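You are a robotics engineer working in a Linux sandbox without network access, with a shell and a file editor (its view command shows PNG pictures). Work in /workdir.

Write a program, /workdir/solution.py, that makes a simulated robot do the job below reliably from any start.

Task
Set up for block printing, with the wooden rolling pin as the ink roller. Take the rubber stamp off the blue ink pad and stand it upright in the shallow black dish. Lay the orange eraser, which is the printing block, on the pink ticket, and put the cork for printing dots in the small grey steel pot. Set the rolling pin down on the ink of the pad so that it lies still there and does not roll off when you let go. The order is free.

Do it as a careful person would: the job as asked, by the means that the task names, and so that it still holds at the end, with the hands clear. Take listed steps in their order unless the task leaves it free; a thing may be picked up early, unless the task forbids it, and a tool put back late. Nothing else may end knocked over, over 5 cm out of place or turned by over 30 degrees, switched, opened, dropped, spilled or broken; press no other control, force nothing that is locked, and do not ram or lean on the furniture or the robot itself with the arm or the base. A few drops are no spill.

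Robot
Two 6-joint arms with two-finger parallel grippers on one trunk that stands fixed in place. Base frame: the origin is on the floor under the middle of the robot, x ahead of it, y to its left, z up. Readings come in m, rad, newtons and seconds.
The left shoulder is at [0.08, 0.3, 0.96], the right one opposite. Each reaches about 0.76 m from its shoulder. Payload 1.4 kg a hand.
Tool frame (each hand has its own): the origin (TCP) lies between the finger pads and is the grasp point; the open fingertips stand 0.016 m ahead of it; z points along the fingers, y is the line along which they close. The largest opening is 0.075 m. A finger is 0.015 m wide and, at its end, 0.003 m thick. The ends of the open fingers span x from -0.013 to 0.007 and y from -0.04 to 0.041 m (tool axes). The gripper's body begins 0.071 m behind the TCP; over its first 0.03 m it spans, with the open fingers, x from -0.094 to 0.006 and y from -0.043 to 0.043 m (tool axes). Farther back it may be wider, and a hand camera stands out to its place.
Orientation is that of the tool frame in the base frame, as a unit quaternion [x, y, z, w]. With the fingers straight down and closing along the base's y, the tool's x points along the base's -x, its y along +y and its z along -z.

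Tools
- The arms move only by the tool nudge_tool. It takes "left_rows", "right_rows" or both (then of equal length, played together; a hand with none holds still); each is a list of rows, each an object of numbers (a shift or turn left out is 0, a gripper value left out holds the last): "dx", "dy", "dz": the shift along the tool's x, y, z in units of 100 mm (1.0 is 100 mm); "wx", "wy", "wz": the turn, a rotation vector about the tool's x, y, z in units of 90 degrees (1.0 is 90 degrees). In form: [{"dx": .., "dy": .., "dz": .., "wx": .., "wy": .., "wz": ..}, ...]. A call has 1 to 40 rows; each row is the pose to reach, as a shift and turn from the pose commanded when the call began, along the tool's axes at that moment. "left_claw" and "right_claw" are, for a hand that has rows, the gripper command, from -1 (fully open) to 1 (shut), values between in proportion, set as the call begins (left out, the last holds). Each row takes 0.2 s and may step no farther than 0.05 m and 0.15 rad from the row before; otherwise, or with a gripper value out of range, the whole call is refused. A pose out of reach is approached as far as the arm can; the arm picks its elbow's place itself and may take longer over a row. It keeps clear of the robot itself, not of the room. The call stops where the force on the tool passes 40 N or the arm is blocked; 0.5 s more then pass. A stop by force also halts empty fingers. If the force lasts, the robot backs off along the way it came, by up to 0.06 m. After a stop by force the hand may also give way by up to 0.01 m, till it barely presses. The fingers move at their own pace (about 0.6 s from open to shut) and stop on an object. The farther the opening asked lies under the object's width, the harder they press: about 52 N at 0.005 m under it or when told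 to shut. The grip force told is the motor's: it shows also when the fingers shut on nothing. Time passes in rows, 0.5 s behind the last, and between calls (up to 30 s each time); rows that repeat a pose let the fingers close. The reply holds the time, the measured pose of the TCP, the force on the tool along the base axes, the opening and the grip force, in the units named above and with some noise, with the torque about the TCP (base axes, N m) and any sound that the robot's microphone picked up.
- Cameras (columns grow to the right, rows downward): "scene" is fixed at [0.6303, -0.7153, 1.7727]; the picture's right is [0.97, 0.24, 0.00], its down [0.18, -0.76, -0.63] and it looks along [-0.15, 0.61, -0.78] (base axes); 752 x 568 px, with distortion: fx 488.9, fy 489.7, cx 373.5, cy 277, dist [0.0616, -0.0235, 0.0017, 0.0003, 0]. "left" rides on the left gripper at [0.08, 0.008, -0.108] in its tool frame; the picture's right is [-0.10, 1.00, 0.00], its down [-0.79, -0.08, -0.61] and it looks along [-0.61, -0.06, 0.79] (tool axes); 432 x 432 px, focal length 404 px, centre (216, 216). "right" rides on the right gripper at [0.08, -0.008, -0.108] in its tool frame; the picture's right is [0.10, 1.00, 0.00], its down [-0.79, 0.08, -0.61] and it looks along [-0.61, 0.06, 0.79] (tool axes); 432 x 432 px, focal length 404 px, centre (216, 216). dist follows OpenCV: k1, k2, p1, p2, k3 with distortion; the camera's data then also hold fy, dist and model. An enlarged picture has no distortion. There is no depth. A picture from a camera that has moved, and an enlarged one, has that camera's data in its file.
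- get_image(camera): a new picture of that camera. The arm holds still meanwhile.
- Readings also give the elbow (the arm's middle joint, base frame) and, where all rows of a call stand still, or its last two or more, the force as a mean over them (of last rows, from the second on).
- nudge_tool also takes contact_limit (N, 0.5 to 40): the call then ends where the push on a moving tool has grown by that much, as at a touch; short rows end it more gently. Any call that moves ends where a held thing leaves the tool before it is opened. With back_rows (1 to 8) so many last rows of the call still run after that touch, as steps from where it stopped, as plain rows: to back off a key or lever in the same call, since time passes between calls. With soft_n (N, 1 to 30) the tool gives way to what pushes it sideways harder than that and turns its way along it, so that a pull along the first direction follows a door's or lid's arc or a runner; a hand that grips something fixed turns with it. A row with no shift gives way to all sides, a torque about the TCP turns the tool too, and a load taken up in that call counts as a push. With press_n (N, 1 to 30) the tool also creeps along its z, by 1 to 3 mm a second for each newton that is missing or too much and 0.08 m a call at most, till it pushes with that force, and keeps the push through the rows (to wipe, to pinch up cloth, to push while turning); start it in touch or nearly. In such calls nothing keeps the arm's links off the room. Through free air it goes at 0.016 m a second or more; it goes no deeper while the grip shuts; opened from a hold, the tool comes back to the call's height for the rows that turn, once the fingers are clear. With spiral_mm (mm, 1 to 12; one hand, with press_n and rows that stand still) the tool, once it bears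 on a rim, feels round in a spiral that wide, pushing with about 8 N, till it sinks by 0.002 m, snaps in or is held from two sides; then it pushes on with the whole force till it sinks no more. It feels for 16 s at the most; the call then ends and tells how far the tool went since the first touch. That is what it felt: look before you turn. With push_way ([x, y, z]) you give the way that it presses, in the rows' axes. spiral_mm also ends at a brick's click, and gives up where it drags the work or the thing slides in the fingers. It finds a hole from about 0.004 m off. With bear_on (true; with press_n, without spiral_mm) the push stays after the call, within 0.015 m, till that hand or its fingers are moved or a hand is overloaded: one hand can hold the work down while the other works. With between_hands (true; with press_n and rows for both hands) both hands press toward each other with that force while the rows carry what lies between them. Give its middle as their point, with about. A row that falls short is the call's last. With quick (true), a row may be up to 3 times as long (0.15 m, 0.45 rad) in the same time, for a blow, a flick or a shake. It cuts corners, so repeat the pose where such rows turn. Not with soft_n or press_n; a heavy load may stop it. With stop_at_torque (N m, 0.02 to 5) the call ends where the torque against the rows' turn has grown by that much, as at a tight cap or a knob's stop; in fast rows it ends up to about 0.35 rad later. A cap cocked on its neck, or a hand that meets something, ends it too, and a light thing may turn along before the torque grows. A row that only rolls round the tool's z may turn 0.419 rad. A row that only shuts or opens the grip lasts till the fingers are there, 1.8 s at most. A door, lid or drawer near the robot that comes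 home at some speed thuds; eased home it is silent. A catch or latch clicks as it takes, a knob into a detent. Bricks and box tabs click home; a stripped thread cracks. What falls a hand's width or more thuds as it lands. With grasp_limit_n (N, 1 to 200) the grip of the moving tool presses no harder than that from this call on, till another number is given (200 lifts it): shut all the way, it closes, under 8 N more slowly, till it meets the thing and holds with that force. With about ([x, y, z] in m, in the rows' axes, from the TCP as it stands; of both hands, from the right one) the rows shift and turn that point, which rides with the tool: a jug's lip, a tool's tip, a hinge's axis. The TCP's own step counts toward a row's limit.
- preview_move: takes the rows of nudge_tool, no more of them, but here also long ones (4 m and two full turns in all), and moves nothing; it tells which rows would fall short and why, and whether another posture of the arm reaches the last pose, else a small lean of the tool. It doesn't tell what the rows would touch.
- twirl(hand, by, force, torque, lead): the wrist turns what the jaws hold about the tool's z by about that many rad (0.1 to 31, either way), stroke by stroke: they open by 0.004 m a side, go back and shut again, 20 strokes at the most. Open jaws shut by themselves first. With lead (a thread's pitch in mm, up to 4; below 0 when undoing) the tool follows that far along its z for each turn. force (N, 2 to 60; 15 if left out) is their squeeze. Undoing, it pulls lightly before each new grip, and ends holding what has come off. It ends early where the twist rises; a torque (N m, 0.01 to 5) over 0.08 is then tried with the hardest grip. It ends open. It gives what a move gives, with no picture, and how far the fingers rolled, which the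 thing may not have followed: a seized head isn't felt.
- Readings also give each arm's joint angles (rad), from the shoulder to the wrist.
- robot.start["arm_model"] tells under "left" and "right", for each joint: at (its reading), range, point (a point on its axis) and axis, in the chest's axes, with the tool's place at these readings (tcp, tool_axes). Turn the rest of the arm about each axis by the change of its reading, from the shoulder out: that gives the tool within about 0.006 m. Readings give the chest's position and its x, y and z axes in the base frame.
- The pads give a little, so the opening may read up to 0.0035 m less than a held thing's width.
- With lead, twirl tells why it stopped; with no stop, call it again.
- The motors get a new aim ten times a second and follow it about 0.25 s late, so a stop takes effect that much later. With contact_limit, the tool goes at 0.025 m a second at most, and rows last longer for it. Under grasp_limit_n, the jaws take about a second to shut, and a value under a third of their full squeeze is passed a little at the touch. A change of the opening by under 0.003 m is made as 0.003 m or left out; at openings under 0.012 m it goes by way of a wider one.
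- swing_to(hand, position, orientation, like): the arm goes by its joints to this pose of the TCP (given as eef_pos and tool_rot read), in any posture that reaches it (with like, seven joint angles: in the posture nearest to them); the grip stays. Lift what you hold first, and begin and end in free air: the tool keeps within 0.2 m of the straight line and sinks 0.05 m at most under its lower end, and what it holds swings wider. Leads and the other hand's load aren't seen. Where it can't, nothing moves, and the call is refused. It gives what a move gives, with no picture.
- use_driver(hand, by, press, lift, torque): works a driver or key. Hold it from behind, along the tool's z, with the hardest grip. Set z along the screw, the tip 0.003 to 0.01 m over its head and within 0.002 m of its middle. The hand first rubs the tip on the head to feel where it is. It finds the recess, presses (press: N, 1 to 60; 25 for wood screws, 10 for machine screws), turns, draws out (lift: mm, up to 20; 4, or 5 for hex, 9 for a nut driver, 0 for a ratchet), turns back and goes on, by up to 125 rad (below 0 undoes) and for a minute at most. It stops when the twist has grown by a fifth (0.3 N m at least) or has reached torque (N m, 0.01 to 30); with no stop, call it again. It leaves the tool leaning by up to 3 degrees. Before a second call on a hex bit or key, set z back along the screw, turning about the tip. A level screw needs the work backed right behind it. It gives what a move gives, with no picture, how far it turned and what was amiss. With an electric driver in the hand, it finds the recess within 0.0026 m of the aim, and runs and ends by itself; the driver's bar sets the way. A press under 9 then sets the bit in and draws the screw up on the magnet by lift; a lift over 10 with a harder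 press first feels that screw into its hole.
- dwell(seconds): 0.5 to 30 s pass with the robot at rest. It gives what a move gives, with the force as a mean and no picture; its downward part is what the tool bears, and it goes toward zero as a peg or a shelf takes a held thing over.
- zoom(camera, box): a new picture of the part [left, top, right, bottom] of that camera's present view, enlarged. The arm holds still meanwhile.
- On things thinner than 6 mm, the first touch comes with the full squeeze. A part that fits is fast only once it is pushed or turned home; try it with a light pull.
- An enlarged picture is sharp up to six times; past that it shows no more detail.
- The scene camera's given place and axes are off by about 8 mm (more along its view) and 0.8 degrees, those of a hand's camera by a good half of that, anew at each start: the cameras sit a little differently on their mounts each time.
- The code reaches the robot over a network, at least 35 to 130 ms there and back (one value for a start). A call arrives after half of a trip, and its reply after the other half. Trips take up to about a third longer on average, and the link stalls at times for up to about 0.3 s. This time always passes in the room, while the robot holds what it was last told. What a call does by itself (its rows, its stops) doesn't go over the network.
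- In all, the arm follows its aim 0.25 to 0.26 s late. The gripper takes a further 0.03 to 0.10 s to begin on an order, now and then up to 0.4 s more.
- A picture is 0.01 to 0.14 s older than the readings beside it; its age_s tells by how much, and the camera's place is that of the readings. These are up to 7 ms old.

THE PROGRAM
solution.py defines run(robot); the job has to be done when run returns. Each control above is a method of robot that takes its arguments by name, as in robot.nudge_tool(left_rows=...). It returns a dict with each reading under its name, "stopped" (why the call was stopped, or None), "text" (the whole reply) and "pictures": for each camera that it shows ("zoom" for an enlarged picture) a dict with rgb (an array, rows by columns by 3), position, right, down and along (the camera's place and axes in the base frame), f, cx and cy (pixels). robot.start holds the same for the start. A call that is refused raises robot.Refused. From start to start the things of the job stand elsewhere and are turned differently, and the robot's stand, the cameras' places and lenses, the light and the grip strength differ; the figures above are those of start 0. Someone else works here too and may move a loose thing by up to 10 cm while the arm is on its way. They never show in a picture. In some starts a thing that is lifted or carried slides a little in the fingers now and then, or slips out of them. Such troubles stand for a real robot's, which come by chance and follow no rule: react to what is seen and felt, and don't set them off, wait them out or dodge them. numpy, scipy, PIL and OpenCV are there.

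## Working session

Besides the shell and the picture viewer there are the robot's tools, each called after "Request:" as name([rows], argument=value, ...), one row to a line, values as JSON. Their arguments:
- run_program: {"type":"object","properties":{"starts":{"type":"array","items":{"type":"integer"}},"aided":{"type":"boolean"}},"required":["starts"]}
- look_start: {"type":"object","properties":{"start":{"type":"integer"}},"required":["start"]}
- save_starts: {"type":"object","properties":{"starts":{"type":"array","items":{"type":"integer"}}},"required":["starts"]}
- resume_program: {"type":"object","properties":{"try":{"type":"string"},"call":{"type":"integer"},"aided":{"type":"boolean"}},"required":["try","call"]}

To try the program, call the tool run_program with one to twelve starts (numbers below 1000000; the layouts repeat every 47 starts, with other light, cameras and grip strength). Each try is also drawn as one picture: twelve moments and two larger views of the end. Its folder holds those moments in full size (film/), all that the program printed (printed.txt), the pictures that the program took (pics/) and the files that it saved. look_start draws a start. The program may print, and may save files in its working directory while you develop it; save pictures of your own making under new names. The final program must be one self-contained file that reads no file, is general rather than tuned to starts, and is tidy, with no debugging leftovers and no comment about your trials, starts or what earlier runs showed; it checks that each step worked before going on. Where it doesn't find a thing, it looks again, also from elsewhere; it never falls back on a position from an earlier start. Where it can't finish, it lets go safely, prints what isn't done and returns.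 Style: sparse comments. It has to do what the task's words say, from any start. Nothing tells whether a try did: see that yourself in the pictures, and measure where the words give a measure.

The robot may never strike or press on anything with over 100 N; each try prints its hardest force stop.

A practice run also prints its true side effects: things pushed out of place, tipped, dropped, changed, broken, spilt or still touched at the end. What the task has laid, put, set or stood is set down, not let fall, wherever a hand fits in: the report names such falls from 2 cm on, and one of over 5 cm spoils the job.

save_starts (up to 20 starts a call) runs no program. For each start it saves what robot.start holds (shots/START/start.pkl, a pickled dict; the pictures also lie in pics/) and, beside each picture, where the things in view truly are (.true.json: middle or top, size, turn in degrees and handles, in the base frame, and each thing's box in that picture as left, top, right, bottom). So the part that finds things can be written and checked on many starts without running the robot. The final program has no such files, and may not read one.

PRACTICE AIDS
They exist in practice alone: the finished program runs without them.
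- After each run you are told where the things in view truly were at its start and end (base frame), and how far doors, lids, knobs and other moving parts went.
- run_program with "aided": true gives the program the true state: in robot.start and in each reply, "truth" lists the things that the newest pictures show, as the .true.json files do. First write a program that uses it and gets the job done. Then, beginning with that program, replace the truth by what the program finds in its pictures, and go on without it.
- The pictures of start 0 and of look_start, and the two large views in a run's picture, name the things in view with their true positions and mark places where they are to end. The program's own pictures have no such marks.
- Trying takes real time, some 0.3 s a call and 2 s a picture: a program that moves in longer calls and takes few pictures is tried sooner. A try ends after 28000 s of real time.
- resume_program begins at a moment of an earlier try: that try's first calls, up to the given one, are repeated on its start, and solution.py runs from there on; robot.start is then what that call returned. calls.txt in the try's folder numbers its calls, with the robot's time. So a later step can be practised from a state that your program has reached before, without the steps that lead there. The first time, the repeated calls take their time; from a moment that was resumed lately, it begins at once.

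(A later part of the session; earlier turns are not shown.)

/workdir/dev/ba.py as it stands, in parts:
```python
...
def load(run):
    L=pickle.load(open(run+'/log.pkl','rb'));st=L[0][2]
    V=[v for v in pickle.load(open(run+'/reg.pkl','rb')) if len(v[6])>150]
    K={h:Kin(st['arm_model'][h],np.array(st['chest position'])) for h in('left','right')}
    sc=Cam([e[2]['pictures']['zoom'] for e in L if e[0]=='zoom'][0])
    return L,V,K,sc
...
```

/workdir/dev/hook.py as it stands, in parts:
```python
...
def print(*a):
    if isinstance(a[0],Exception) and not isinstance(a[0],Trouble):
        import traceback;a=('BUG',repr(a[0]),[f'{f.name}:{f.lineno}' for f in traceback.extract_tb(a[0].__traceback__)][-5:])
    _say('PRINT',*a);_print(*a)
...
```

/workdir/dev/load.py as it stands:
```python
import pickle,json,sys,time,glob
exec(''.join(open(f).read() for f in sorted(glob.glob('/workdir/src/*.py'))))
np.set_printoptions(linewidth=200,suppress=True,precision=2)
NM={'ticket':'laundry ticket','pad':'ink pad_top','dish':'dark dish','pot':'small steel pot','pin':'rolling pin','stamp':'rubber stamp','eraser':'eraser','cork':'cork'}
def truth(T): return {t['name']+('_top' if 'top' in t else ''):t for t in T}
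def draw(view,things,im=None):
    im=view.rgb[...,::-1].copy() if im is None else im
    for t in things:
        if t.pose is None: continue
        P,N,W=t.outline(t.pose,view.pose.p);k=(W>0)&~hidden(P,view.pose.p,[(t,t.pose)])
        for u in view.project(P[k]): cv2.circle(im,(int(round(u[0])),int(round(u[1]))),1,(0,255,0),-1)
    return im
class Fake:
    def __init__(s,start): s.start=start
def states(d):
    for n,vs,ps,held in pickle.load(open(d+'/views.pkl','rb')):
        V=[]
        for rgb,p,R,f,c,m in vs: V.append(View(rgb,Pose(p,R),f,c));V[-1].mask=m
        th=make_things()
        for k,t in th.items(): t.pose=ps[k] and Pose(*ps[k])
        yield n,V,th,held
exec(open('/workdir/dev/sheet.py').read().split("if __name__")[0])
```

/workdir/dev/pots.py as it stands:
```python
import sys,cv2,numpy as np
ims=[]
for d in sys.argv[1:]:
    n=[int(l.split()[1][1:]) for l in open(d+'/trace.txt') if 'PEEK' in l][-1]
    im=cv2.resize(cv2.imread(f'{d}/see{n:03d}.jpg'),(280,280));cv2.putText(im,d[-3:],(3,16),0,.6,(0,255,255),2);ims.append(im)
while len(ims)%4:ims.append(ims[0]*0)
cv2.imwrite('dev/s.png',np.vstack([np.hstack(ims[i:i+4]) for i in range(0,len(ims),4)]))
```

```bash
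cd /workdir; grep -H "slipped" runs/0*/printed.txt | cut -c1-120; echo; for r in runs/02[2-7]*; do [ -f $r/trace.txt ] && { echo -n "$r: "; grep -A40 "TAKE eraser" $r/trace.txt | grep -E "TAKE eraser|pressed|gripped|slipped|slid" | sed -E 's/^[0-9]+s #[0-9]+ +//; s/ +/ /g' | head -6 | cut -c1-70 | tr '\n' '|' | cut -c1-330; echo; }; done
```

```text
runs/013_start107/printed.txt:the pin has slipped out
runs/017_start58/printed.txt:the stamp has slipped out
runs/017_start58/printed.txt:the cork has slipped out
runs/017_start58/printed.txt:the eraser has slipped out
runs/017_start58/printed.txt:the pin has slipped out
runs/017_start61/printed.txt:the stamp has slipped out
runs/017_start61/printed.txt:the cork has slipped out
runs/017_start61/printed.txt:the eraser has slipped out
runs/017_start61/printed.txt:the pin has slipped out
runs/017_start62/printed.txt:the stamp has slipped out
runs/017_start62/printed.txt:the cork has slipped out
runs/017_start62/printed.txt:the eraser has slipped out
runs/017_start62/printed.txt:the pin has slipped out
runs/017_start62/printed.txt:the pin has slipped out
runs/017_start63/printed.txt:the stamp has slipped out
runs/017_start63/printed.txt:the cork has slipped out
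runs/017_start63/printed.txt:the eraser has slipped out
runs/017_start63/printed.txt:the pin has slipped out
runs/018_start141/printed.txt:the pin has slipped out
runs/024_start336/printed.txt:the eraser has slipped out
runs/024_start344/printed.txt:the eraser has slipped out
runs/025_start329/printed.txt:the stamp has slipped out
runs/025_start329/printed.txt:the cork has slipped out
runs/025_start329/printed.txt:the eraser has slipped out
runs/025_start329/printed.txt:the eraser has slipped out
runs/025_start329/printed.txt:the pin has slipped out
runs/025_start355/printed.txt:the stamp has slipped out
runs/025_start355/printed.txt:the cork has slipped out
runs/025_start355/printed.txt:the eraser has slipped out
runs/025_start355/printed.txt:the pin has slipped out
runs/027_start380/printed.txt:the eraser has slipped out
runs/027_start418/printed.txt:the eraser has slipped out

runs/022_start282: TAKE eraser right 3.8/5.9 h-3 l8 t50 [646.7 -43.1 928.5] gap 46|pressed at [0.5 0.1 1.2] aim -5 F [3.0, 2.5, 2.9]|gripped gap 0.0211 hold [-0.5 -0. 20.7]|pressed at [4.7 4.4 1.8] aim -8 F [9.0, 7.9, 4.7]|

runs/022_start285: TAKE eraser left 0.8/0.8 h50 l0 t40 [541.6 148. 926.4] gap 42|pressed at [-0.2 0.6 0.5] aim -5 F [-3.3, 2.0, -0.7]|gripped gap 0.0213 hold [ 2.7 -0. 11.7]|pressed at [ 0.7 -0.4 0.9] aim -5 F [1.5, 0.1, 0.9]|TAKE eraser left 1.0/1.0 h-6 l0 t45 [648. 136.5 927.9] gap 42|pressed at [ 2.8 -0.1 0.4] aim -5 F [12.3, -4.6, 2.7]|

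runs/022_start286: TAKE eraser left 1.5/1.5 h-5 l0 t48 [662.2 118.5 925.6] gap 44|pressed at [ 0.2 -0.6 1.8] aim -5 F [1.2, 0.2, 2.1]|gripped gap 0.0212 hold [-2. 0. 18.8]|pressed at [2.1 2. 0.3] aim -5 F [-8.2, 4.3, -2.2]|

runs/022_start289: TAKE eraser left 0.7/0.7 h-98 l3 t25 [512.2 122.9 928.5] gap 46|pressed at [-0. -0.1 1.8] aim -5 F [-0.5, -0.4, 2.5]|gripped gap 0.0213 hold [ 2.6 0. 13.5]|pressed at [2.1 0.3 2.3] aim -5 F [5.3, 0.1, 1.6]|

runs/022_start293: TAKE eraser left 7.4/7.4 h-38 l8 t50 [654.8 -8.2 928.4] gap 44|pressed at [-0.8 3.6 2.7] aim -12 F [-6.4, 2.6, 4.3]|gripped gap 0.0216 hold [-2.1 -0. 24.2]|slid [-3.2 -0. 15.3 -0. 6.7 0. ]|slid [-7.3 -0. -0.3 -0. -4. -0. ]|pressed at [ 2.1 -0.3 -3.5] aim -8 F [1.4, -0.7, 2.2]|

runs/022_start295: TAKE eraser right 2.7/4.4 h53 l-5 t42 [ 638.6 -170.5 928.6] gap 50|pressed at [2.4 0.3 1.9] aim -5 F [-2.6, -0.8, 1.5]|gripped gap 0.0219 hold [ 4.6 0. 12.3]|slid [-0.3 0. 2.9 -0. 3.3 -0. ]|pressed at [1.5 1.8 1.8] aim -5 F [4.4, 3.4, 1.1]|TAKE eraser left 1.2/1.9 h-15 l3 t48 [463. 4.8 926.6] gap 41|

runs/022_start297: TAKE eraser left 3.6/3.6 h-50 l5 t47 [659.4 162.1 928.1] gap 54|pressed at [ 0.6 -0.2 1.9] aim -5 F [0.2, -1.2, 1.2]|gripped gap 0.0212 hold [ 5.3 -0. 13. ]|pressed at [ 3.7 -3.2 0.9] aim -8 F [-3.4, 0.6, 0.7]|

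runs/022_start299: TAKE eraser left 4.1/4.1 h-64 l5 t48 [636.2 224.8 928.1] gap 54|pressed at [0.4 0.8 2.6] aim -5 F [7.7, 1.2, 4.5]|gripped gap 0.0215 hold [ 5.2 -0. 14.1]|pressed at [6.4 0.5 1.7] aim -5 F [1.8, -0.2, -0.8]|

runs/023_start332: TAKE eraser left 0.8/1.1 h48 l0 t40 [539.7 147.1 926.4] gap 42|pressed at [ 1.7 -0.2 0.2] aim -5 F [-0.7, -0.3, 1.4]|gripped gap 0.0211 hold [ 3. 0. 11.4]|slid [ 2.2 0. -2.5 -0. -0.7 -0. ]|slid [ 0.3 0. 1.6 -0. 2. 0. ]|pressed at [ 1.2 -0. 0.3] aim -5 F [-2.6, 0.6, 1.9]|

runs/023_start340: TAKE eraser left 2.3/2.3 h-45 l3 t48 [616.3 -13.4 926.7] gap 43|pressed at [ 2.1 -0.2 1.5] aim -5 F [-3.5, 1.3, 0.7]|gripped gap 0.0214 hold [ 0.5 -0. 17.2]|pressed at [ 2. -0.5 0.9] aim -5 F [0.2, -0.7, 2.5]|

runs/024_start329: TAKE eraser left 4.0/4.3 h-23 l-8 t50 [622.6 -31. 928. ] gap 39|pressed at [1.5 0.7 0.2] aim -5 F [11.0, -4.1, 4.7]|gripped gap 0.0212 hold [-0.8 -0. 18.4]|pressed at [ 3.4 -0.8 0. ] aim -5 F [-5.4, 2.7, 1.1]|

runs/024_start333: TAKE eraser left 4.6/4.7 h-1 l-8 t50 [695.7 159.1 928.2] gap 41|pressed at [ 1.4 -0.1 -0.2] aim -5 F [1.5, -0.5, 0.3]|pressed at [ 1.2 0.7 -0.9] aim -5 F [-3.7, 0.8, 0.2]|TAKE eraser left 0.8/0.8 h-6 l0 t40 [592.2 49.2 926.4] gap 42|pressed at [ 0.1 -0.8 -0.4] aim -5 F [-0.9, 0.7, 1.6]|gripped gap 0.0209 hold [ 1.7 0. 11.7]|

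runs/024_start336: TAKE eraser left 0.7/0.8 h72 l-5 t-15 [511.1 120. 929.2] gap 40|pressed at [ 2. -0.4 1.6] aim -5 F [6.4, -0.1, 3.8]|gripped gap 0.0215 hold [-1.3 0. 14.1]|PRINT the eraser has slipped out|TAKE eraser left 0.8/0.9 h-98 l3 t30 [513. 122.2 928.3] gap 46|pressed at [ 0.5 -0.6 0.7] aim -5 F [9.9, -2.0, 5.4]|

runs/024_start344: TAKE eraser left 3.5/3.6 h-60 l8 t50 [658.2 166.5 928.5] gap 46|pressed at [ 1.5 -0.3 -0.9] aim -8 F [5.5, 0.6, 3.6]|gripped gap 0.0212 hold [ 4. -0. 11.5]|PRINT the eraser has slipped out|TAKE eraser left 1.7/1.8 h-47 l3 t48 [656.8 160.1 926.7] gap 46|pressed at [ 0.9 0.2 -0.3] aim -5 F [3.5, -0.2, 2.3]|

runs/024_start355: TAKE eraser left 3.6/3.6 h-50 l8 t50 [639.8 19.5 928.4] gap 44|pressed at [1.7 0.1 1.8] aim -5 F [-3.7, 0.3, 2.7]|gripped gap 0.021 hold [ 1.1 -0. 20.4]|slid [-4.1 0. 2.9 -0. 0. 0. ]|pressed at [1.7 0. 2.5] aim -5 F [-2.5, 0.6, 2.4]|

runs/024_start358: TAKE eraser left 3.6/3.7 h-80 l5 t48 [592.6 200.6 928.1] gap 54|pressed at [0.7 0. 0.1] aim -5 F [0.7, -0.3, 1.9]|gripped gap 0.0212 hold [ 1. -0. 15.]|pressed at [ 4.5 -0.8 0.8] aim -5 F [-9.1, -0.5, -0.8]|

runs/024_start360: TAKE eraser right 1.1/2.2 h3 l0 t47 [634.7 -64.7 925.6] gap 42|pressed at [-0. 0.7 -0.7] aim -8 F [5.2, 3.3, 4.1]|gripped gap 0.0213 hold [ 2.5 -0. 10.4]|slid [-0.3 0. 3.5 -0. 4. -0. ]|pressed at [4.1 2.7 2.5] aim -5 F [6.0, 6.7, 3.5]|TAKE eraser left 1.0/1.3 h-13 l0 t45 [510.6 43.5 925.9] gap 42|

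runs/024_start374: TAKE eraser right 1.1/1.9 h3 l0 t48 [631.9 -56.1 925.6] gap 42|pressed at [0.1 0.2 1.6] aim -5 F [-11.7, -6.9, -1.6]|gripped gap 0.0211 hold [ 4.3 -0. 11.7]|pressed at [1. 0.2 1.7] aim -5 F [2.1, 3.0, 2.9]|TAKE eraser left 0.8/0.9 h-30 l0 t40 [468.6 24.4 926.4] gap 42|pressed at [0.1 0.9 1. ] aim -5 F [-1.6, -0.2, 6.5]|

runs/025_start329: TAKE eraser right 4.4/6.3 h-11 l11 t50 [653.8 -66.7 929.2] gap 43|pressed at [0.8 0.2 1.1] aim -5 F [6.3, 3.5, 5.3]|gripped gap 0.0217 hold [ 2.6 -0. 19.6]|PRINT the eraser has slipped out|TAKE eraser right 3.5/5.8 h5 l8 t50 [643.4 -28.6 928.4] gap 44|pressed at [ 2.6 -0.2 2.8] aim -8 F [9.1, 5.0, 2.8]|

runs/025_start355: TAKE eraser left 5.0/5.0 h-49 l8 t50 [648. 26.3 928.4] gap 44|pressed at [ 2.6 -0.1 2.6] aim -5 F [4.9, -2.3, 4.8]|gripped gap 0.021 hold [-2.6 -0. 24.2]|PRINT the eraser has slipped out|gripped gap 0.0558 hold [-6.8 -0. 7.3]|

runs/026_start387: TAKE eraser left 1.5/1.6 h-46 l0 t47 [604.1 -8.5 925.6] gap 44|pressed at [0. 0.2 1.4] aim -5 F [0.3, 0.7, 3.2]|gripped gap 0.0211 hold [-1.5 -0. 18.3]|pressed at [ 4.4 -1.7 1.2] aim -5 F [-2.0, 0.3, 1.1]|

runs/026_start402: TAKE eraser left 1.6/1.6 h-52 l3 t48 [622.9 26.2 926.7] gap 43|pressed at [-0.3 0.8 -0.3] aim -5 F [1.9, -1.0, 4.3]|gripped gap 0.0212 hold [ 4. -0. 11.3]|pressed at [ 4.1 -0.4 0.9] aim -5 F [1.7, 0.0, 2.2]|

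runs/027_start376: TAKE eraser left 3.2/3.3 h-28 l0 t48 [613. -24.7 925.6] gap 44|pressed at [ 0.4 -0.4 1.8] aim -5 F [6.8, -3.8, 3.4]|gripped gap 0.0212 hold [-5.1 0. 22.6]|slid [ 2.5 0. 8.9 -0. 0.7 0. ]|pressed at [ 3. -1.1 0.8] aim -5 F [1.7, -0.1, 2.4]|

runs/027_start380: TAKE eraser left 3.4/3.5 h11 l-3 t48 [691.1 220.6 926.7] gap 46|pressed at [ 0.7 -0.1 0.2] aim -5 F [6.1, -2.5, 6.0]|gripped gap 0.0213 hold [-6.4 -0. 23.2]|PRINT the eraser has slipped out|gripped gap 0.0549 hold [-4.5 0. 1.1]|

runs/027_start394: TAKE eraser left 0.8/0.8 h-27 l0 t40 [621.5 147.2 926.4] gap 42|pressed at [ 0.3 -0.2 1.7] aim -5 F [-0.6, 0.1, 2.9]|gripped gap 0.0209 hold [ 3.4 0. 13.1]|pressed at [2.2 0.6 0.8] aim -5 F [-1.5, -0.4, 0.3]|

runs/027_start418: TAKE eraser right 3.5/4.9 h-27 l-5 t47 [ 610.5 -127.7 928. ] gap 50|pressed at [-1.2 -0.1 1.3] aim -5 F [-5.0, -0.2, 1.5]|gripped gap 0.0216 hold [-0.2 -0. 18.6]|PRINT the eraser has slipped out|TAKE eraser right 3.0/5.0 h-34 l8 t50 [ 604.8 -117.9 928.2] gap 41|pressed at [ 1. -0.6 1.2] aim -5 F [3.9, 2.5, 5.9]|

runs/027_start420: TAKE eraser left 1.6/1.6 h-69 l3 t47 [607.7 123.1 926.7] gap 46|pressed at [ 2. -1.4 2. ] aim -8 F [8.4, 0.0, 4.8]|gripped gap 0.0213 hold [ 4.1 -0. 13.6]|pressed at [ 2.7 -1.1 0.8] aim -8 F [5.3, 2.2, 3.8]|

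runs/027_start421: TAKE eraser right 4.7/5.8 h9 l8 t50 [663.8 -52.1 928.2] gap 41|pressed at [1. 0.4 1.6] aim -5 F [6.1, 2.8, 3.1]|gripped gap 0.0214 hold [-3.7 -0. 25.3]|pressed at [3.6 1.8 0.8] aim -5 F [1.0, 0.9, 2.0]|TAKE eraser left 0.8/0.8 h-30 l0 t40 [487.6 43.7 926.4] gap 42|pressed at [-0.1 -0.2 1.7] aim -5 F [0.9, -1.3, 8.1]|

runs/027_start434: TAKE eraser left 1.7/1.7 h-43 l0 t48 [604.3 -20.5 925.6] gap 44|pressed at [-0.1 -0.4 -0.3] aim -5 F [3.4, -0.3, 3.9]|gripped gap 0.021 hold [-0.2 -0. 14.4]|slid [-3.2 0. 1.9 0. 0.7 -0. ]|pressed at [ 3.2 -0.9 1.4] aim -5 F [1.9, -0.1, 2.7]|

runs/027_start449: TAKE eraser left 4.2/4.2 h-51 l8 t50 [627.1 -19.3 928.5] gap 46|pressed at [ 0.8 -0.2 1.7] aim -5 F [-3.2, 0.4, 2.1]|gripped gap 0.0213 hold [ 2.6 -0. 16.2]|pressed at [0.9 0. 1.4] aim -5 F [-1.5, -0.6, 1.4]|
```

```bash
cd /workdir; python3 -c "
import pickle
for r,ks in (('027_start380',range(186,195)),('027_start418',range(177,183))):
    L=pickle.load(open(f'runs/{r}/log.pkl','rb'))
    for k in ks:
        n,a,rep=L[k]
        print(r,k,n,{x:rep.get(x) for x in rep if 'gap' in x or 'gripper_force' in x}, rep.get('stopped'), [l for l in rep['text'].split('\n') if 'sound' in l.lower() or 'thud' in l.lower()])
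"; cat dev/crop.py
```

```text
027_start380 186 nudge_tool {'left_finger_gap': 0.0458, 'left_gripper_force': 0.8, 'right_finger_gap': 0.0441, 'right_gripper_force': 0.1} None []
027_start380 187 nudge_tool {'left_finger_gap': 0.0213, 'left_gripper_force': 26.7, 'right_finger_gap': 0.0441, 'right_gripper_force': 0.1} None []
027_start380 188 nudge_tool {'left_finger_gap': 0.0213, 'left_gripper_force': 26.4, 'right_finger_gap': 0.0441, 'right_gripper_force': 0.1} None []
027_start380 189 nudge_tool {'left_finger_gap': 0.0213, 'left_gripper_force': 26.5, 'right_finger_gap': 0.0441, 'right_gripper_force': 0.0} None []
027_start380 190 nudge_tool {'left_finger_gap': 0.0213, 'left_gripper_force': 27.2, 'right_finger_gap': 0.0441, 'right_gripper_force': 0.1} None []
027_start380 191 get_image {} None []
027_start380 192 zoom {} None []
027_start380 193 nudge_tool {'left_finger_gap': 0.0, 'left_gripper_force': 0.0, 'right_finger_gap': 0.0441, 'right_gripper_force': 0.1} stopped in row 3 (left hand): the held thing left the tool; the commanded pose is now the measured one []
027_start380 194 dwell {'left_finger_gap': 0.0, 'left_gripper_force': 0.1, 'right_finger_gap': 0.0441, 'right_gripper_force': 0.0} None []
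027_start418 177 nudge_tool {'left_finger_gap': 0.0318, 'left_gripper_force': 0.0, 'right_finger_gap': 0.0501, 'right_gripper_force': 0.1} None []
027_start418 178 nudge_tool {'left_finger_gap': 0.0318, 'left_gripper_force': 0.0, 'right_finger_gap': 0.0216, 'right_gripper_force': 28.3} None []
027_start418 179 nudge_tool {'left_finger_gap': 0.0318, 'left_gripper_force': 0.1, 'right_finger_gap': 0.0213, 'right_gripper_force': 28.7} None []
027_start418 180 nudge_tool {'left_finger_gap': 0.0318, 'left_gripper_force': 0.1, 'right_finger_gap': 0.0, 'right_gripper_force': 0.0} stopped in row 7 (right hand): the held thing left the tool; the commanded pose is now the measured one []
027_start418 181 dwell {'left_finger_gap': 0.0318, 'left_gripper_force': 0.1, 'right_finger_gap': 0.0, 'right_gripper_force': 0.1} None []
027_start418 182 nudge_tool {'left_finger_gap': 0.0318, 'left_gripper_force': 0.1, 'right_finger_gap': 0.0, 'right_gripper_force': 0.1} None []
exec(open('dev/load.py').read())
# crop.py RUN:N:x:y ...  crops of the views round a point
ims=[]
for a in sys.argv[1:]:
    d,n,x,y=a.split(':');c=np.array([float(x),float(y),COUNTER+.02])
    for k,V,th,held in states('runs/'+d):
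        if k!=int(n):continue
        for v in V:
            im=draw(v,[t for t in th.values() if t.pose]);u=v.project(c[None])[0];h=v.focal*.11/length(c-v.pose.p);s=360/(2*h)
            M=np.array([[s,0,180-s*u[0]],[0,s,180-s*u[1]]]);o=cv2.warpAffine(im,M,(360,360),flags=cv2.INTER_CUBIC);cv2.putText(o,f'{d[-3:]} {n}',(3,14),0,.5,(0,255,255),1);ims.append(o)
while len(ims)%4:ims.append(ims[0]*0)
cv2.imwrite('dev/s.png',np.vstack([np.hstack(ims[i:i+4]) for i in range(0,len(ims),4)]))
```

```bash
cd /workdir; python3 -c "
import glob,re
from collections import defaultdict
d=defaultdict(list)
for r in sorted(glob.glob('runs/*')):
    m=re.match(r'runs/(\d+)_start(\d+)',r)
    if int(m[1])>=18: d[int(m[2])%47].append(m[1])
for k in range(47): print(k,','.join(d[k]),end=' | ')
print()
print('not since 023:',[k for k in range(47) if not any(int(x)>=23 for x in d[k])])
"; cat dev/mk.sh dev/final.sh; du -sh runs; df -h /workdir | tail -1
```

```text
0 018,019,022,024,025,027 | 1  | 2  | 3 020,022,023 | 4 020,022,024,027 | 5 020,021 | 6  | 7 020,022,024 | 8  | 9  | 10  | 11 022,023,026,027 | 12  | 13 022 | 14  | 15 020,022,024 | 16  | 17 018,022 | 18 027 | 19  | 20  | 21  | 22  | 23  | 24  | 25  | 26 020,024,025,026,027 | 27  | 28  | 29 019,020,021,024 | 30  | 31 024 | 32 019 | 33  | 34  | 35 019 | 36  | 37  | 38  | 39  | 40  | 41  | 42 019,027 | 43  | 44 019,027 | 45 020,024,027 | 46  | 
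not since 023: [1, 2, 5, 6, 8, 9, 10, 12, 13, 14, 16, 17, 19, 20, 21, 22, 23, 24, 25, 27, 28, 30, 32, 33, 34, 35, 36, 37, 38, 39, 40, 41, 43, 46]
#!/bin/bash
# mk.sh [extra files]: development build
cd /workdir; cat src/*.py "$@" dev/hook.py > solution.py; python3 -m py_compile solution.py
#!/bin/bash
cd /workdir; python3 - <<'PY'
import glob,re
s='\n\n\n'.join(open(f).read().strip('\n') for f in sorted(glob.glob('src/*.py')))+'\n'
open('solution.py','w').write(s)
PY
python3 -m py_compile solution.py
18G	runs
/dev/vda        252G   21G   61G  26% /
```

```bash
cd /workdir; dev/mk.sh
```

```text
(no output)
```

Request:
run_program(starts=[471,472,475,476,478,479,480,482])

```text
start 471: the program ran to its end; ended at 442 s after 232 calls; force stops 0; side effects: none; picture: runs/028_start471/film.png
truly, at the start (base frame, m): rubber stamp middle [0.514, -0.177, 0.963], turned -90.0 degrees; dark dish middle [0.668, -0.329, 0.926], turned -87.0 degrees; eraser middle [0.689, 0.148, 0.916], turned -155.0 degrees; laundry ticket middle [0.574, 0.044, 0.911], turned 128.0 degrees; cork middle [0.504, -0.078, 0.921], turned -6.0 degrees; small steel pot middle [0.439, 0.106, 0.943], turned -16.0 degrees; rolling pin middle [0.406, -0.184, 0.938], turned -92.0 degrees; ink pad top [0.514, -0.177, 0.924], turned -90.0 degrees; ink pad middle [0.55, -0.177, 0.918], turned -90.0 degrees
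truly, at the end (base frame, m): rubber stamp middle [0.672, -0.328, 0.953], turned -80.0 degrees; dark dish middle [0.668, -0.329, 0.926], turned -87.0 degrees; eraser middle [0.582, 0.034, 0.918], turned 119.0 degrees; laundry ticket middle [0.574, 0.044, 0.911], turned 128.0 degrees; cork middle [0.433, 0.111, 0.924], turned 22.0 degrees; small steel pot middle [0.439, 0.106, 0.943], turned -16.0 degrees; rolling pin middle [0.516, -0.179, 0.954], turned -89.0 degrees; ink pad top [0.514, -0.177, 0.924], turned -90.0 degrees
truly, parts that move: cupboard door turns from 0 (shut) to 94 (open) degrees: 0 at the start, 0 to 0 on the way, 0 at the end
real 485 cpu 57 sim 441.2 calls 232

start 472: the program ran to its end; ended at 453 s after 232 calls; force stops 0; side effects: none; picture: runs/028_start472/film.png
truly, at the start (base frame, m): rubber stamp middle [0.514, 0.084, 0.963], turned -90.0 degrees; dark dish middle [0.559, -0.19, 0.926], turned -100.0 degrees; eraser middle [0.689, 0.25, 0.916], turned 29.0 degrees; laundry ticket middle [0.601, 0.431, 0.911], turned 57.0 degrees; cork middle [0.543, 0.262, 0.921], turned -149.0 degrees; small steel pot middle [0.481, 0.462, 0.943], turned 74.0 degrees; rolling pin middle [0.425, 0.084, 0.938], turned -90.0 degrees; ink pad top [0.514, 0.084, 0.924], turned -90.0 degrees; ink pad middle [0.55, 0.084, 0.918], turned -90.0 degrees
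truly, at the end (base frame, m): rubber stamp middle [0.563, -0.193, 0.953], turned -90.0 degrees; dark dish middle [0.561, -0.19, 0.926], turned -99.0 degrees; eraser middle [0.604, 0.438, 0.918], turned 45.0 degrees; laundry ticket middle [0.601, 0.432, 0.911], turned 57.0 degrees; cork middle [0.483, 0.473, 0.924], turned 163.0 degrees; small steel pot middle [0.481, 0.462, 0.943], turned 74.0 degrees; rolling pin middle [0.517, 0.098, 0.954], turned -90.0 degrees
real 479 cpu 57 sim 452.2 calls 232

start 475: the program ran to its end; ended at 579 s after 312 calls; force stops 1, the hardest at 40 N; side effects: none; picture: runs/028_start475/film.png
truly, at the start (base frame, m): rubber stamp middle [0.514, -0.127, 0.963], turned -90.0 degrees; dark dish middle [0.557, -0.356, 0.926], turned -101.0 degrees; eraser middle [0.581, 0.089, 0.916], turned 119.0 degrees; laundry ticket middle [0.665, 0.164, 0.911], turned -177.0 degrees; cork middle [0.63, -0.022, 0.921], turned -11.0 degrees; small steel pot middle [0.507, 0.288, 0.943], turned 137.0 degrees; rolling pin middle [0.425, -0.127, 0.938], turned -90.0 degrees; ink pad top [0.514, -0.127, 0.924], turned -90.0 degrees; ink pad middle [0.55, -0.127, 0.918], turned -90.0 degrees; cupboard door middle [0.427, -0.145, 0.51], turned to 0.0 degrees (shut 0.0, open 94.0)
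truly, at the end (base frame, m): rubber stamp middle [0.558, -0.357, 0.953], turned -110.0 degrees; dark dish middle [0.558, -0.356, 0.926], turned -101.0 degrees; eraser middle [0.669, 0.163, 0.918], turned 164.0 degrees; laundry ticket middle [0.667, 0.164, 0.911], turned -177.0 degrees; cork middle [0.497, 0.293, 0.924], turned 50.0 degrees; small steel pot middle [0.507, 0.288, 0.943], turned 137.0 degrees; rolling pin middle [0.519, -0.131, 0.954], turned -105.0 degrees
truly, parts that move: cupboard door turns from 0 (shut) to 94 (open) degrees: 0 at the start, 0 to 0 on the way, 0 at the end
the left arm was stopped in row 4 (left hand): the force on the tool passed its limit at 40 N (the readings are from after the stop); the commanded pose is now the measured one
real 641 cpu 81 sim 578.9 calls 312

start 476: the program ran to its end; ended at 422 s after 224 calls; force stops 0; side effects: none; picture: runs/028_start476/film.png
truly, at the start (base frame, m): rubber stamp middle [0.514, -0.11, 0.963], turned -90.0 degrees; dark dish middle [0.548, -0.259, 0.926], turned 88.0 degrees; eraser middle [0.655, 0.113, 0.916], turned -164.0 degrees; laundry ticket middle [0.618, 0.212, 0.911], turned 47.0 degrees; cork middle [0.539, 0.071, 0.921], turned 114.0 degrees; small steel pot middle [0.477, 0.235, 0.943], turned 38.0 degrees; rolling pin middle [0.425, -0.11, 0.938], turned -90.0 degrees; ink pad top [0.514, -0.11, 0.924], turned -90.0 degrees; ink pad middle [0.55, -0.11, 0.918], turned -90.0 degrees
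truly, at the end (base frame, m): rubber stamp middle [0.55, -0.262, 0.953], turned -90.0 degrees; dark dish middle [0.549, -0.259, 0.926], turned 88.0 degrees; eraser middle [0.627, 0.217, 0.918], turned -148.0 degrees; laundry ticket middle [0.621, 0.212, 0.911], turned 47.0 degrees; cork middle [0.474, 0.242, 0.924], turned 103.0 degrees; small steel pot middle [0.477, 0.235, 0.943], turned 38.0 degrees; rolling pin middle [0.514, -0.107, 0.954], turned -126.0 degrees
truly, parts that move: cupboard door turns from 0 (shut) to 94 (open) degrees: 0 at the start, 0 to 0 on the way, 0 at the end
real 465 cpu 61 sim 421.3 calls 224

start 478: the program ran to its end; ended at 436 s after 227 calls; force stops 0; side effects: none; picture: runs/028_start478/film.png
truly, at the start (base frame, m): rubber stamp middle [0.514, -0.103, 0.963], turned -90.0 degrees; dark dish middle [0.558, -0.269, 0.926], turned 90.0 degrees; eraser middle [0.629, 0.019, 0.916], turned -8.0 degrees; laundry ticket middle [0.631, 0.269, 0.911], turned -166.0 degrees; cork middle [0.5, 0.112, 0.921], turned -87.0 degrees; small steel pot middle [0.477, 0.217, 0.943], turned 114.0 degrees; rolling pin middle [0.425, -0.103, 0.938], turned -90.0 degrees; ink pad top [0.514, -0.103, 0.924], turned -90.0 degrees; ink pad middle [0.55, -0.103, 0.918], turned -90.0 degrees
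truly, at the end (base frame, m): rubber stamp middle [0.561, -0.269, 0.953], turned -90.0 degrees; dark dish middle [0.559, -0.269, 0.926], turned 90.0 degrees; eraser middle [0.637, 0.268, 0.918], turned -16.0 degrees; laundry ticket middle [0.632, 0.269, 0.911], turned -166.0 degrees; cork middle [0.471, 0.207, 0.924], turned -60.0 degrees; small steel pot middle [0.477, 0.217, 0.943], turned 115.0 degrees; rolling pin middle [0.51, -0.105, 0.954], turned -115.0 degrees
truly, parts that move: cupboard door turns from 0 (shut) to 94 (open) degrees: 0 at the start, 0 to 0 on the way, 0 at the end
real 462 cpu 59 sim 435.5 calls 227

start 479: the program ran to its end; ended at 452 s after 232 calls; force stops 0; side effects: none; picture: runs/028_start479/film.png
truly, at the start (base frame, m): rubber stamp middle [0.514, -0.14, 0.963], turned -90.0 degrees; dark dish middle [0.687, -0.331, 0.926], turned 90.0 degrees; eraser middle [0.6, -0.031, 0.916], turned -13.0 degrees; laundry ticket middle [0.657, 0.209, 0.911], turned -76.0 degrees; cork middle [0.563, 0.145, 0.921], turned 120.0 degrees; small steel pot middle [0.452, 0.237, 0.943], turned -19.0 degrees; rolling pin middle [0.426, -0.14, 0.938], turned -90.0 degrees; ink pad top [0.514, -0.14, 0.924], turned -90.0 degrees; ink pad middle [0.55, -0.14, 0.918], turned -90.0 degrees; cupboard door middle [0.427, -0.145, 0.51], turned to 0.0 degrees (shut 0.0, open 94.0)
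truly, at the end (base frame, m): rubber stamp middle [0.694, -0.331, 0.953], turned -89.0 degrees; dark dish middle [0.689, -0.331, 0.926], turned 91.0 degrees; eraser middle [0.66, 0.206, 0.918], turned -29.0 degrees; laundry ticket middle [0.657, 0.208, 0.911], turned -76.0 degrees; small steel pot middle [0.452, 0.237, 0.943], turned -19.0 degrees; rolling pin middle [0.515, -0.136, 0.954], turned -90.0 degrees
truly, parts that move: cupboard door turns from 0 (shut) to 94 (open) degrees: 0 at the start, 0 to 0 on the way, 0 at the end
real 497 cpu 63 sim 451.6 calls 232

start 480: the program ran to its end; ended at 449 s after 246 calls; force stops 0; side effects: none; picture: runs/028_start480/film.png
truly, at the start (base frame, m): rubber stamp middle [0.514, 0.019, 0.963], turned -90.0 degrees; dark dish middle [0.6, -0.229, 0.926], turned 56.0 degrees; eraser middle [0.697, 0.156, 0.916], turned -63.0 degrees; laundry ticket middle [0.665, 0.349, 0.911], turned 151.0 degrees; cork middle [0.588, 0.255, 0.921], turned 5.0 degrees; small steel pot middle [0.481, 0.378, 0.943], turned 82.0 degrees; rolling pin middle [0.414, 0.085, 0.938], turned -88.0 degrees; ink pad top [0.514, 0.019, 0.924], turned -90.0 degrees; ink pad middle [0.55, 0.019, 0.918], turned -90.0 degrees
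truly, at the end (base frame, m): rubber stamp middle [0.607, -0.23, 0.953], turned -92.0 degrees; dark dish middle [0.601, -0.229, 0.926], turned 57.0 degrees; eraser middle [0.674, 0.347, 0.918], turned -46.0 degrees; laundry ticket middle [0.665, 0.349, 0.911], turned 151.0 degrees; small steel pot middle [0.481, 0.378, 0.943], turned 82.0 degrees; rolling pin middle [0.509, 0.025, 0.954], turned -94.0 degrees
truly, parts that move: tap lever turns from 0 (shut) to 40 (open) degrees: 0 at the start, 0 to 0 on the way, 0 at the end
real 496 cpu 57 sim 448.9 calls 246

start 482: the program ran to its end; ended at 437 s after 234 calls; force stops 0; side effects: none; picture: runs/028_start482/film.png
truly, at the start (base frame, m): rubber stamp middle [0.514, -0.087, 0.963], turned -90.0 degrees; dark dish middle [0.671, -0.302, 0.926], turned -162.0 degrees; eraser middle [0.61, 0.13, 0.916], turned 131.0 degrees; laundry ticket middle [0.622, 0.298, 0.913], turned -43.0 degrees; cork middle [0.488, 0.076, 0.921], turned -171.0 degrees; small steel pot middle [0.476, 0.207, 0.943], turned 67.0 degrees; rolling pin middle [0.425, -0.087, 0.938], turned -90.0 degrees; ink pad top [0.514, -0.087, 0.924], turned -90.0 degrees; ink pad middle [0.55, -0.087, 0.918], turned -90.0 degrees; cupboard door middle [0.427, -0.145, 0.51], turned to 0.0 degrees (shut 0.0, open 94.0)
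truly, at the end (base frame, m): rubber stamp middle [0.676, -0.304, 0.953], turned -80.0 degrees; dark dish middle [0.672, -0.302, 0.926], turned -162.0 degrees; eraser middle [0.628, 0.301, 0.92], turned 135.0 degrees; laundry ticket middle [0.623, 0.298, 0.913], turned -43.0 degrees; small steel pot middle [0.476, 0.207, 0.943], turned 67.0 degrees; rolling pin middle [0.513, -0.086, 0.954], turned -96.0 degrees
truly, parts that move: cupboard door turns from 0 (shut) to 94 (open) degrees: 0 at the start, 0 to 0 on the way, 0 at the end; tap lever turns from 0 (shut) to 40 (open) degrees: 0 at the start, 0 to 0 on the way, 0 at the end; tap spout turns from 0 (shut) to 60 (open) degrees: 0 at the start, 0 to 0 on the way, 0 at the end
real 488 cpu 59 sim 437.1 calls 234
```

```bash
cd /workdir; grep -n -B22 -A12 "STOPPED" runs/028_start475/trace.txt | cut -c1-230; python3 dev/pots.py runs/028_start479 runs/028_start480 runs/028_start482
```

```text
78-339s #165   see tic 0.97/1.0>0.97 pad 0.76/1.0>0.76 dis 0.62/1.0>0.63 pot 0.78/1.0>0.79 pin 0.72/1.0>0.72 sta 0.78/0.9>0.77 era 0.78/1.0>0.78 moved 0  
79-339s #165 TAKE eraser left 1.0/1.2 h-50 l0 t40 [570.1 104.9 926.4] gap 47
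80-344s #166   grip 47 -> 46.800000000000004 shift [-0.1 -0.1 -0. ]
81-355s #170   reg 815 [ 0.1  2.2 -0.9  0.1  0.2  0.2]
82-355s #171   see tic 0.94/1.0 pad 0.73/0.6 pot 0.73/1.0 pin 0.76/0.2 era 0.77/1.1 moved 0  
83-358s #173   reg 625 [ 0.3  1.7 -0.5  0.2  0.2  0.2]
84-358s #174   see tic 0.91/1.3 pot 0.69/1.0 pin 0.59/0.1 era 0.75/1.6>0.76 moved 5  
85-361s #175   settle 0.1
86-363s #176   settle 1.2
87-363s #177   reg 384 [ 0.3  1.8 -0.9  0.1  0.2  0.1]
88-363s #178   see tic 0.90/1.2 pot 0.67/1.0 pin 0.63/0.1 era 0.53/1.5>0.54 moved 1  
89-367s #180   settle 3.0 1.0
90-369s #182   settle 3.0 0.9
91-369s #182   down h-49 l0 t40 stop 5 at [-0.9 -0.2  5.1]
92-372s #184   pressed at [ 0.9 -0.4  1. ] aim -5 F [7.4, -1.1, 5.5]
93-375s #185   grip 0 -> 21.0 shift [ 0.6 -1.6  0. ]
94-375s #185   gripped gap 0.021 hold [ 4.4  0.  11.4]
95-377s #186   settle 1.1
96-377s #186 PUT onto_goal
97-381s #188   reg None [0. 0. 0. 0. 0. 0.]
98-381s #189   see era 0.42/0.8>0.51 tic 0.78/1.6>0.79 pot 0.69/1.0 moved 1  
99-381s #189   slid [ 2.2  0.  -1.9 -0.   1.3 -0. ]
100:386s #192 STOPPED stopped in row 4 (left hand): the force on the tool passed its limit at 40 N (the readings are from after the stop); the commanded pose is now the measured one
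101-386s #192   settle 5.1 19.7
102-388s #193 PRINT the left arm was stopped in row 4 (left hand): the force on the tool passed its limit at 40 N (the readings are from after the stop); the commanded pose is now the measured one
103-388s #193 PUT aside
104-392s #195   reg None [0. 0. 0. 0. 0. 0.]
105-392s #196   see era 0.43/0.7>0.44 tic 0.79/2.0 pad 0.74/0.2 pot 0.70/1.0 moved 0  
106-397s #198   settle 9.8 1.1
107-400s #200   settle 4.0 0.6
108-400s #201   reg 225 [ 1.3 -0.4  0.  -0.2  0.  -0.1]
109-400s #202   see era 0.54/0.8>0.56 tic 0.95/1.0 pad 0.73/0.4 pot 0.68/1.0 moved 0  
110-403s #204   settle 3.2 2.1
111-406s #206   settle 5.3 0.4
112-406s #206   down h-15 l-0 t42 stop 7 at [-0.2  0.3  6.7]
```

View /workdir/dev/s.png

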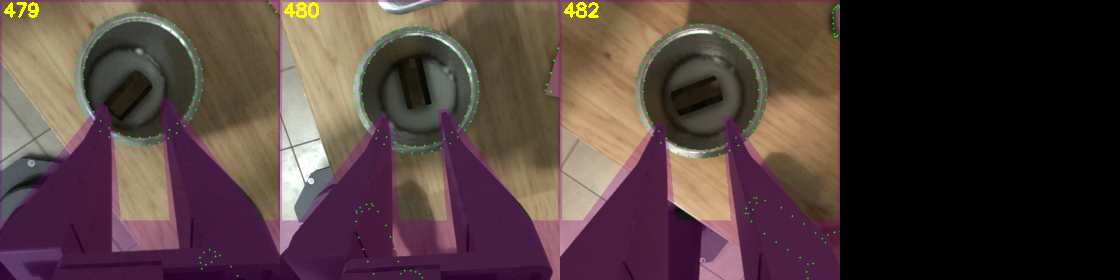

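```bash
cd /workdir; python3 -c "
import pickle,numpy as np
np.set_printoptions(precision=3,suppress=True,linewidth=200)
L=pickle.load(open('runs/028_start475/log.pkl','rb'))
for k in range(185,195):
    n,a,r=L[k]
    if 'left_eef_pos' in r:
        print(k,n,len(a.get('left_rows',[])),r['time'],r['left_eef_pos'],r['left_ft_force'],r['left_ft_torque'],r['left_joint angles'],r['left_elbow'],r['left_finger_gap'])
        if k in (190,191,192): print('   ',np.array([list(x.values()) for x in a['left_rows']])*[100,100,100,90,90,90])
print(L[192][2]['text'][:900])
"; sed -n 112,135p runs/028_start475/trace.txt | cut -c1-200
```

```text
185 nudge_tool 3 374.8 [0.5818, 0.0836, 0.9377] [2.6, -0.7, 2.9] [0.06, 0.16, -0.04] [0.319, 0.695, 0.0, 1.194, 0.555, 1.19, -0.511] [0.239, 0.2411, 1.163] 0.021
186 nudge_tool 7 376.8 [0.5815, 0.0845, 0.9626] [-4.0, 2.2, -2.2] [0.02, -0.04, 0.03] [0.318, 0.689, 0.0, 1.103, 0.651, 1.189, -0.51] [0.239, 0.241, 1.1642] 0.021
187 nudge_tool 16 380.6 [0.6622, 0.1576, 0.9742] [-12.4, 2.6, -4.5] [-0.03, -0.08, -0.08] [0.223, 0.977, 0.0, 0.56, 0.829, 1.504, -0.117] [0.2931, 0.247, 1.1081] 0.021
190 nudge_tool 4 383.6 [0.6709, 0.1604, 0.9805] [-7.3, 0.8, -0.1] [-0.03, -0.04, -0.03] [0.218, 1.056, 0.0, 0.389, 0.899, 1.517, -0.112] [0.3039, 0.2459, 1.0899] 0.021
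    [[-3.142  1.757  2.018 -0.326  0.073 -0.033]
 [-4.382  3.936  2.476 -0.628  0.074 -0.299]
 [-5.004  5.378  2.704 -0.832  0.075 -0.479]
 [-5.318  6.316  2.819 -0.966  0.076 -0.597]]
191 nudge_tool 4 385.2 [0.6635, 0.164, 0.9572] [6.6, -3.2, -0.3] [0.01, 0.12, 0.0] [0.215, 1.08, 0.0, 0.401, 0.934, 1.518, -0.103] [0.307, 0.2461, 1.0842] 0.021
    [[ 0.418  0.148  0.071 -0.008  0.093 -0.051]
 [ 2.34   0.824  0.385 -0.048  0.521 -0.284]
 [ 3.552  1.243  0.57  -0.073  0.788 -0.43 ]
 [ 4.314  1.503  0.681 -0.088  0.955 -0.522]]
192 nudge_tool 7 386.5 [0.6573, 0.1646, 0.9401] [8.1, -2.4, 0.2] [0.01, 0.04, 0.0] [0.216, 1.101, 0.0, 0.405, 0.958, 1.517, -0.103] [0.3101, 0.245, 1.079] 0.021
    [[11.426 -0.862  6.317  0.191  1.944 -0.107]
 [ 4.383 -0.36   0.856  0.099  0.834  0.043]
 [-3.244  0.219 -4.842 -0.001 -0.405  0.234]
 [-5.323  0.45  -6.017 -0.021 -0.752  0.344]
 [-6.748  0.608 -6.738 -0.037 -1.001  0.413]
 [-7.71   0.714 -7.181 -0.049 -1.175  0.458]
 [-8.311  0.78  -7.46  -0.057 -1.284  0.486]]
193 dwell 0 388.1 [0.6596, 0.1641, 0.9453] [9.4, -2.3, 2.6] [-0.01, 0.07, -0.02] [0.216, 1.087, 0.0, 0.419, 0.939, 1.517, -0.101] [0.3081, 0.2461, 1.083] 0.021
194 nudge_tool 14 391.5 [0.5299, 0.1714, 0.9888] [6.4, -2.2, 1.8] [0.04, 0.08, -0.03] [0.267, 0.276, 0.0, 1.649, 0.401, 1.553, -0.066] [0.1481, 0.2761, 1.214] 0.021
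time: 386.5
left_eef_pos: [0.6573, 0.1646, 0.9401]
left_tool_rot: [0.158, 0.93, -0.044, 0.33]
left_ft_force: [8.1, -2.4, 0.2]
left_ft_torque: [0.01, 0.04, 0.0]
left_finger_gap: 0.021
left_gripper_force: 30.4
left_joint angles: [0.216, 1.101, 0.0, 0.405, 0.958, 1.517, -0.103]
left_elbow: [0.3101, 0.245, 1.079]
right_eef_pos: [-0.0205, -0.5828, 1.27]
right_tool_rot: [0.686, 0.514, -0.41, 0.313]
right_ft_force: [0.5, 0.6, 0.4]
right_ft_torque: [0.0, 0.0, 0.0]
right_finger_gap: 0.0442
right_gripper_force: 0.1
right_joint angles: [-1.852, -0.246, 0.0, 1.107, 1.197, 1.566, 0.007]
right_elbow: [0.0721, -0.257, 1.216]
left joints allow a turn about the tool's z of: [1.92, -2.094]
chest position: [0.0, 0.0001, 0.9598]
chest axes: [[1.0, 0.0, 0.0], [0.0, 1.0, 0.0], [0.0, 0.0, 1.0]]
stops so far: 1, the hardest at 40 N
stopped in row 4 (left hand): the force on the tool passed its limit at 40 N (th
406s #206   down h-15 l-0 t42 stop 7 at [-0.2  0.3  6.7]
409s #208   pressed at [ 4.6 -1.9  2.6] aim -5 F [-2.0, 1.1, 3.5]
410s #209   grip 35 -> 35.0 shift [-0.5  0.6 -3.3]
425s #218   see tic 0.97/1.0>0.98 pad 0.76/1.0>0.76 dis 0.61/1.0>0.61 pot 0.77/1.0>0.79 pin 0.72/1.0>0.72 sta 0.78/0.9>0.77 era 0.83/1.0>0.81 moved 0  
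425s #218 TAKE eraser left 0.8/0.9 h-16 l0 t40 [505.4 182.1 926.4] gap 42
429s #219   grip 42 -> 42.0 shift [0.5 0.  0.2]
440s #223   reg 926 [ 0.1  0.5 -0.2 -0.1  0.1  0.1]
440s #224   see tic 0.87/2.0 pad 0.73/0.2 pot 0.69/1.1 pin 0.84/0.1 era 0.85/1.2 moved 0  
443s #226   reg 501 [ 0.6 -0.3  0.1 -0.1  0.1 -0. ]
443s #227   see tic 0.95/1.0 pad 0.70/0.2 pot 0.68/1.1 era 0.79/1.7>0.78 moved 1  
446s #228   settle 1.0
449s #230   settle 2.9 0.8
449s #231   reg 335 [ 1.1 -0.3  0.2 -0.2  0.   0. ]
449s #232   see tic 0.95/1.0 pad 0.63/0.3 pot 0.64/1.0 era 0.77/1.5 moved 0  
451s #233   settle 2.4
452s #234   settle 1.4
452s #234   down h-15 l0 t40 stop 5 at [0.1 0.1 6.4]
455s #236   pressed at [-0.2 -1.1  0.7] aim -5 F [0.3, 0.5, 6.1]
457s #237   grip 0 -> 21.0 shift [ 3.7 -1.   0.2]
457s #237   gripped gap 0.021 hold [ 5.6  0.  10.2]
460s #239   settle 9.4 1.0
460s #239 PUT onto_goal
464s #241   reg None [0. 0. 0. 0. 0. 0.]
464s #242   see era 0.44/0.8>0.55 tic 0.81/1.6>0.81 pot 0.69/1.0 moved 1  
```

View /workdir/runs/028_start475/see189.jpg

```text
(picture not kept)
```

```bash
cd /workdir; cat src/d_kin.py
```

```text
class Linkage:
    """One arm's kinematics, from the robot's own model."""

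    JOINTS = [0, 1, 3, 4, 5, 6]

    def __init__(self, model, chest):
        pick = lambda key: np.array(model[key], float)[self.JOINTS]
        self.at, self.range, self.axes = pick("at"), pick("range"), unit(pick("axis"))
        self.points = pick("point") + chest
        axes = Rotation.from_matrix(np.array(model["tool_axes"]).T).as_matrix()
        self.tool = Pose(np.array(model["tcp"]) + chest, axes)
        base, shoulder, elbow, wrist, swivel, roll = self.points
        centre = roll + self.axes[5] * ((swivel - roll) @ self.axes[5])
        self.centre = self.tool.local(centre)
        self.offset = length((shoulder - base)[:2])
        self.links = length(np.diff([shoulder, elbow, wrist, centre], axis=0))
        self.zero, self.signs = np.zeros(6), np.ones(6)
        angles = self.solve(self.tool)[0]
        signs = [np.sign(self.solve(self.forward(self.at + 0.05 * e))[0] - angles) @ e
                 for e in np.eye(6)]
        self.signs = np.array(signs)
        self.zero = self.at - self.signs * angles

    def frames(self, q):
        pose, frames = Pose(), []
        for point, axis, angle in zip(self.points, self.axes, np.moveaxis(q - self.at, -1, 0)):
            R = about(axis, angle)
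            pose = pose * Pose(point - R @ point, R)
            frames.append(pose)
        return frames

    def forward(self, q):
        return self.frames(q)[-1] * self.tool

    def hinges(self, q):
        frames = self.frames(q)
        points = np.stack([f.p + f.R @ p for f, p in zip(frames, self.points)], -2)
        return points, np.stack([f.R @ a for f, a in zip(frames, self.axes)], -2)

    def solve(self, pose):
        """Joint angles for tool poses, and by how much each lies within reach (m)."""
        upper, fore, wrist = self.links
        centre = pose.p + pose.R @ self.centre - self.points[0]
        swing = np.arctan2(centre[..., 1], centre[..., 0])
        R = about(UP, -swing) @ pose.R
        x, z = R[..., 0], R[..., 2]
        pitch = np.arctan2(z[..., 0], -z[..., 2])
        swivel = np.arcsin(np.clip(z[..., 1], -1, 1))
        back = np.stack([-np.cos(pitch), 0 * pitch, -np.sin(pitch)], -1)
        roll = np.arctan2((np.cross(back, x) * z).sum(-1), (back * x).sum(-1))
        out = length(centre[..., :2]) - self.offset - wrist * np.sin(pitch)
        up = centre[..., 2] + self.points[0, 2] - self.points[1, 2] + wrist * np.cos(pitch)
        reach = np.hypot(out, up)
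        bend = np.arccos(np.clip((reach ** 2 - upper ** 2 - fore ** 2) / (2 * upper * fore), -1, 1))
        lean = np.arctan2(out, up) - np.arctan2(fore * np.sin(bend), upper + fore * np.cos(bend))
        angles = np.stack([swing, lean, bend, np.pi - pitch - lean - bend, swivel, roll], -1)
        return self.zero + self.signs * angles, upper + fore - reach
```

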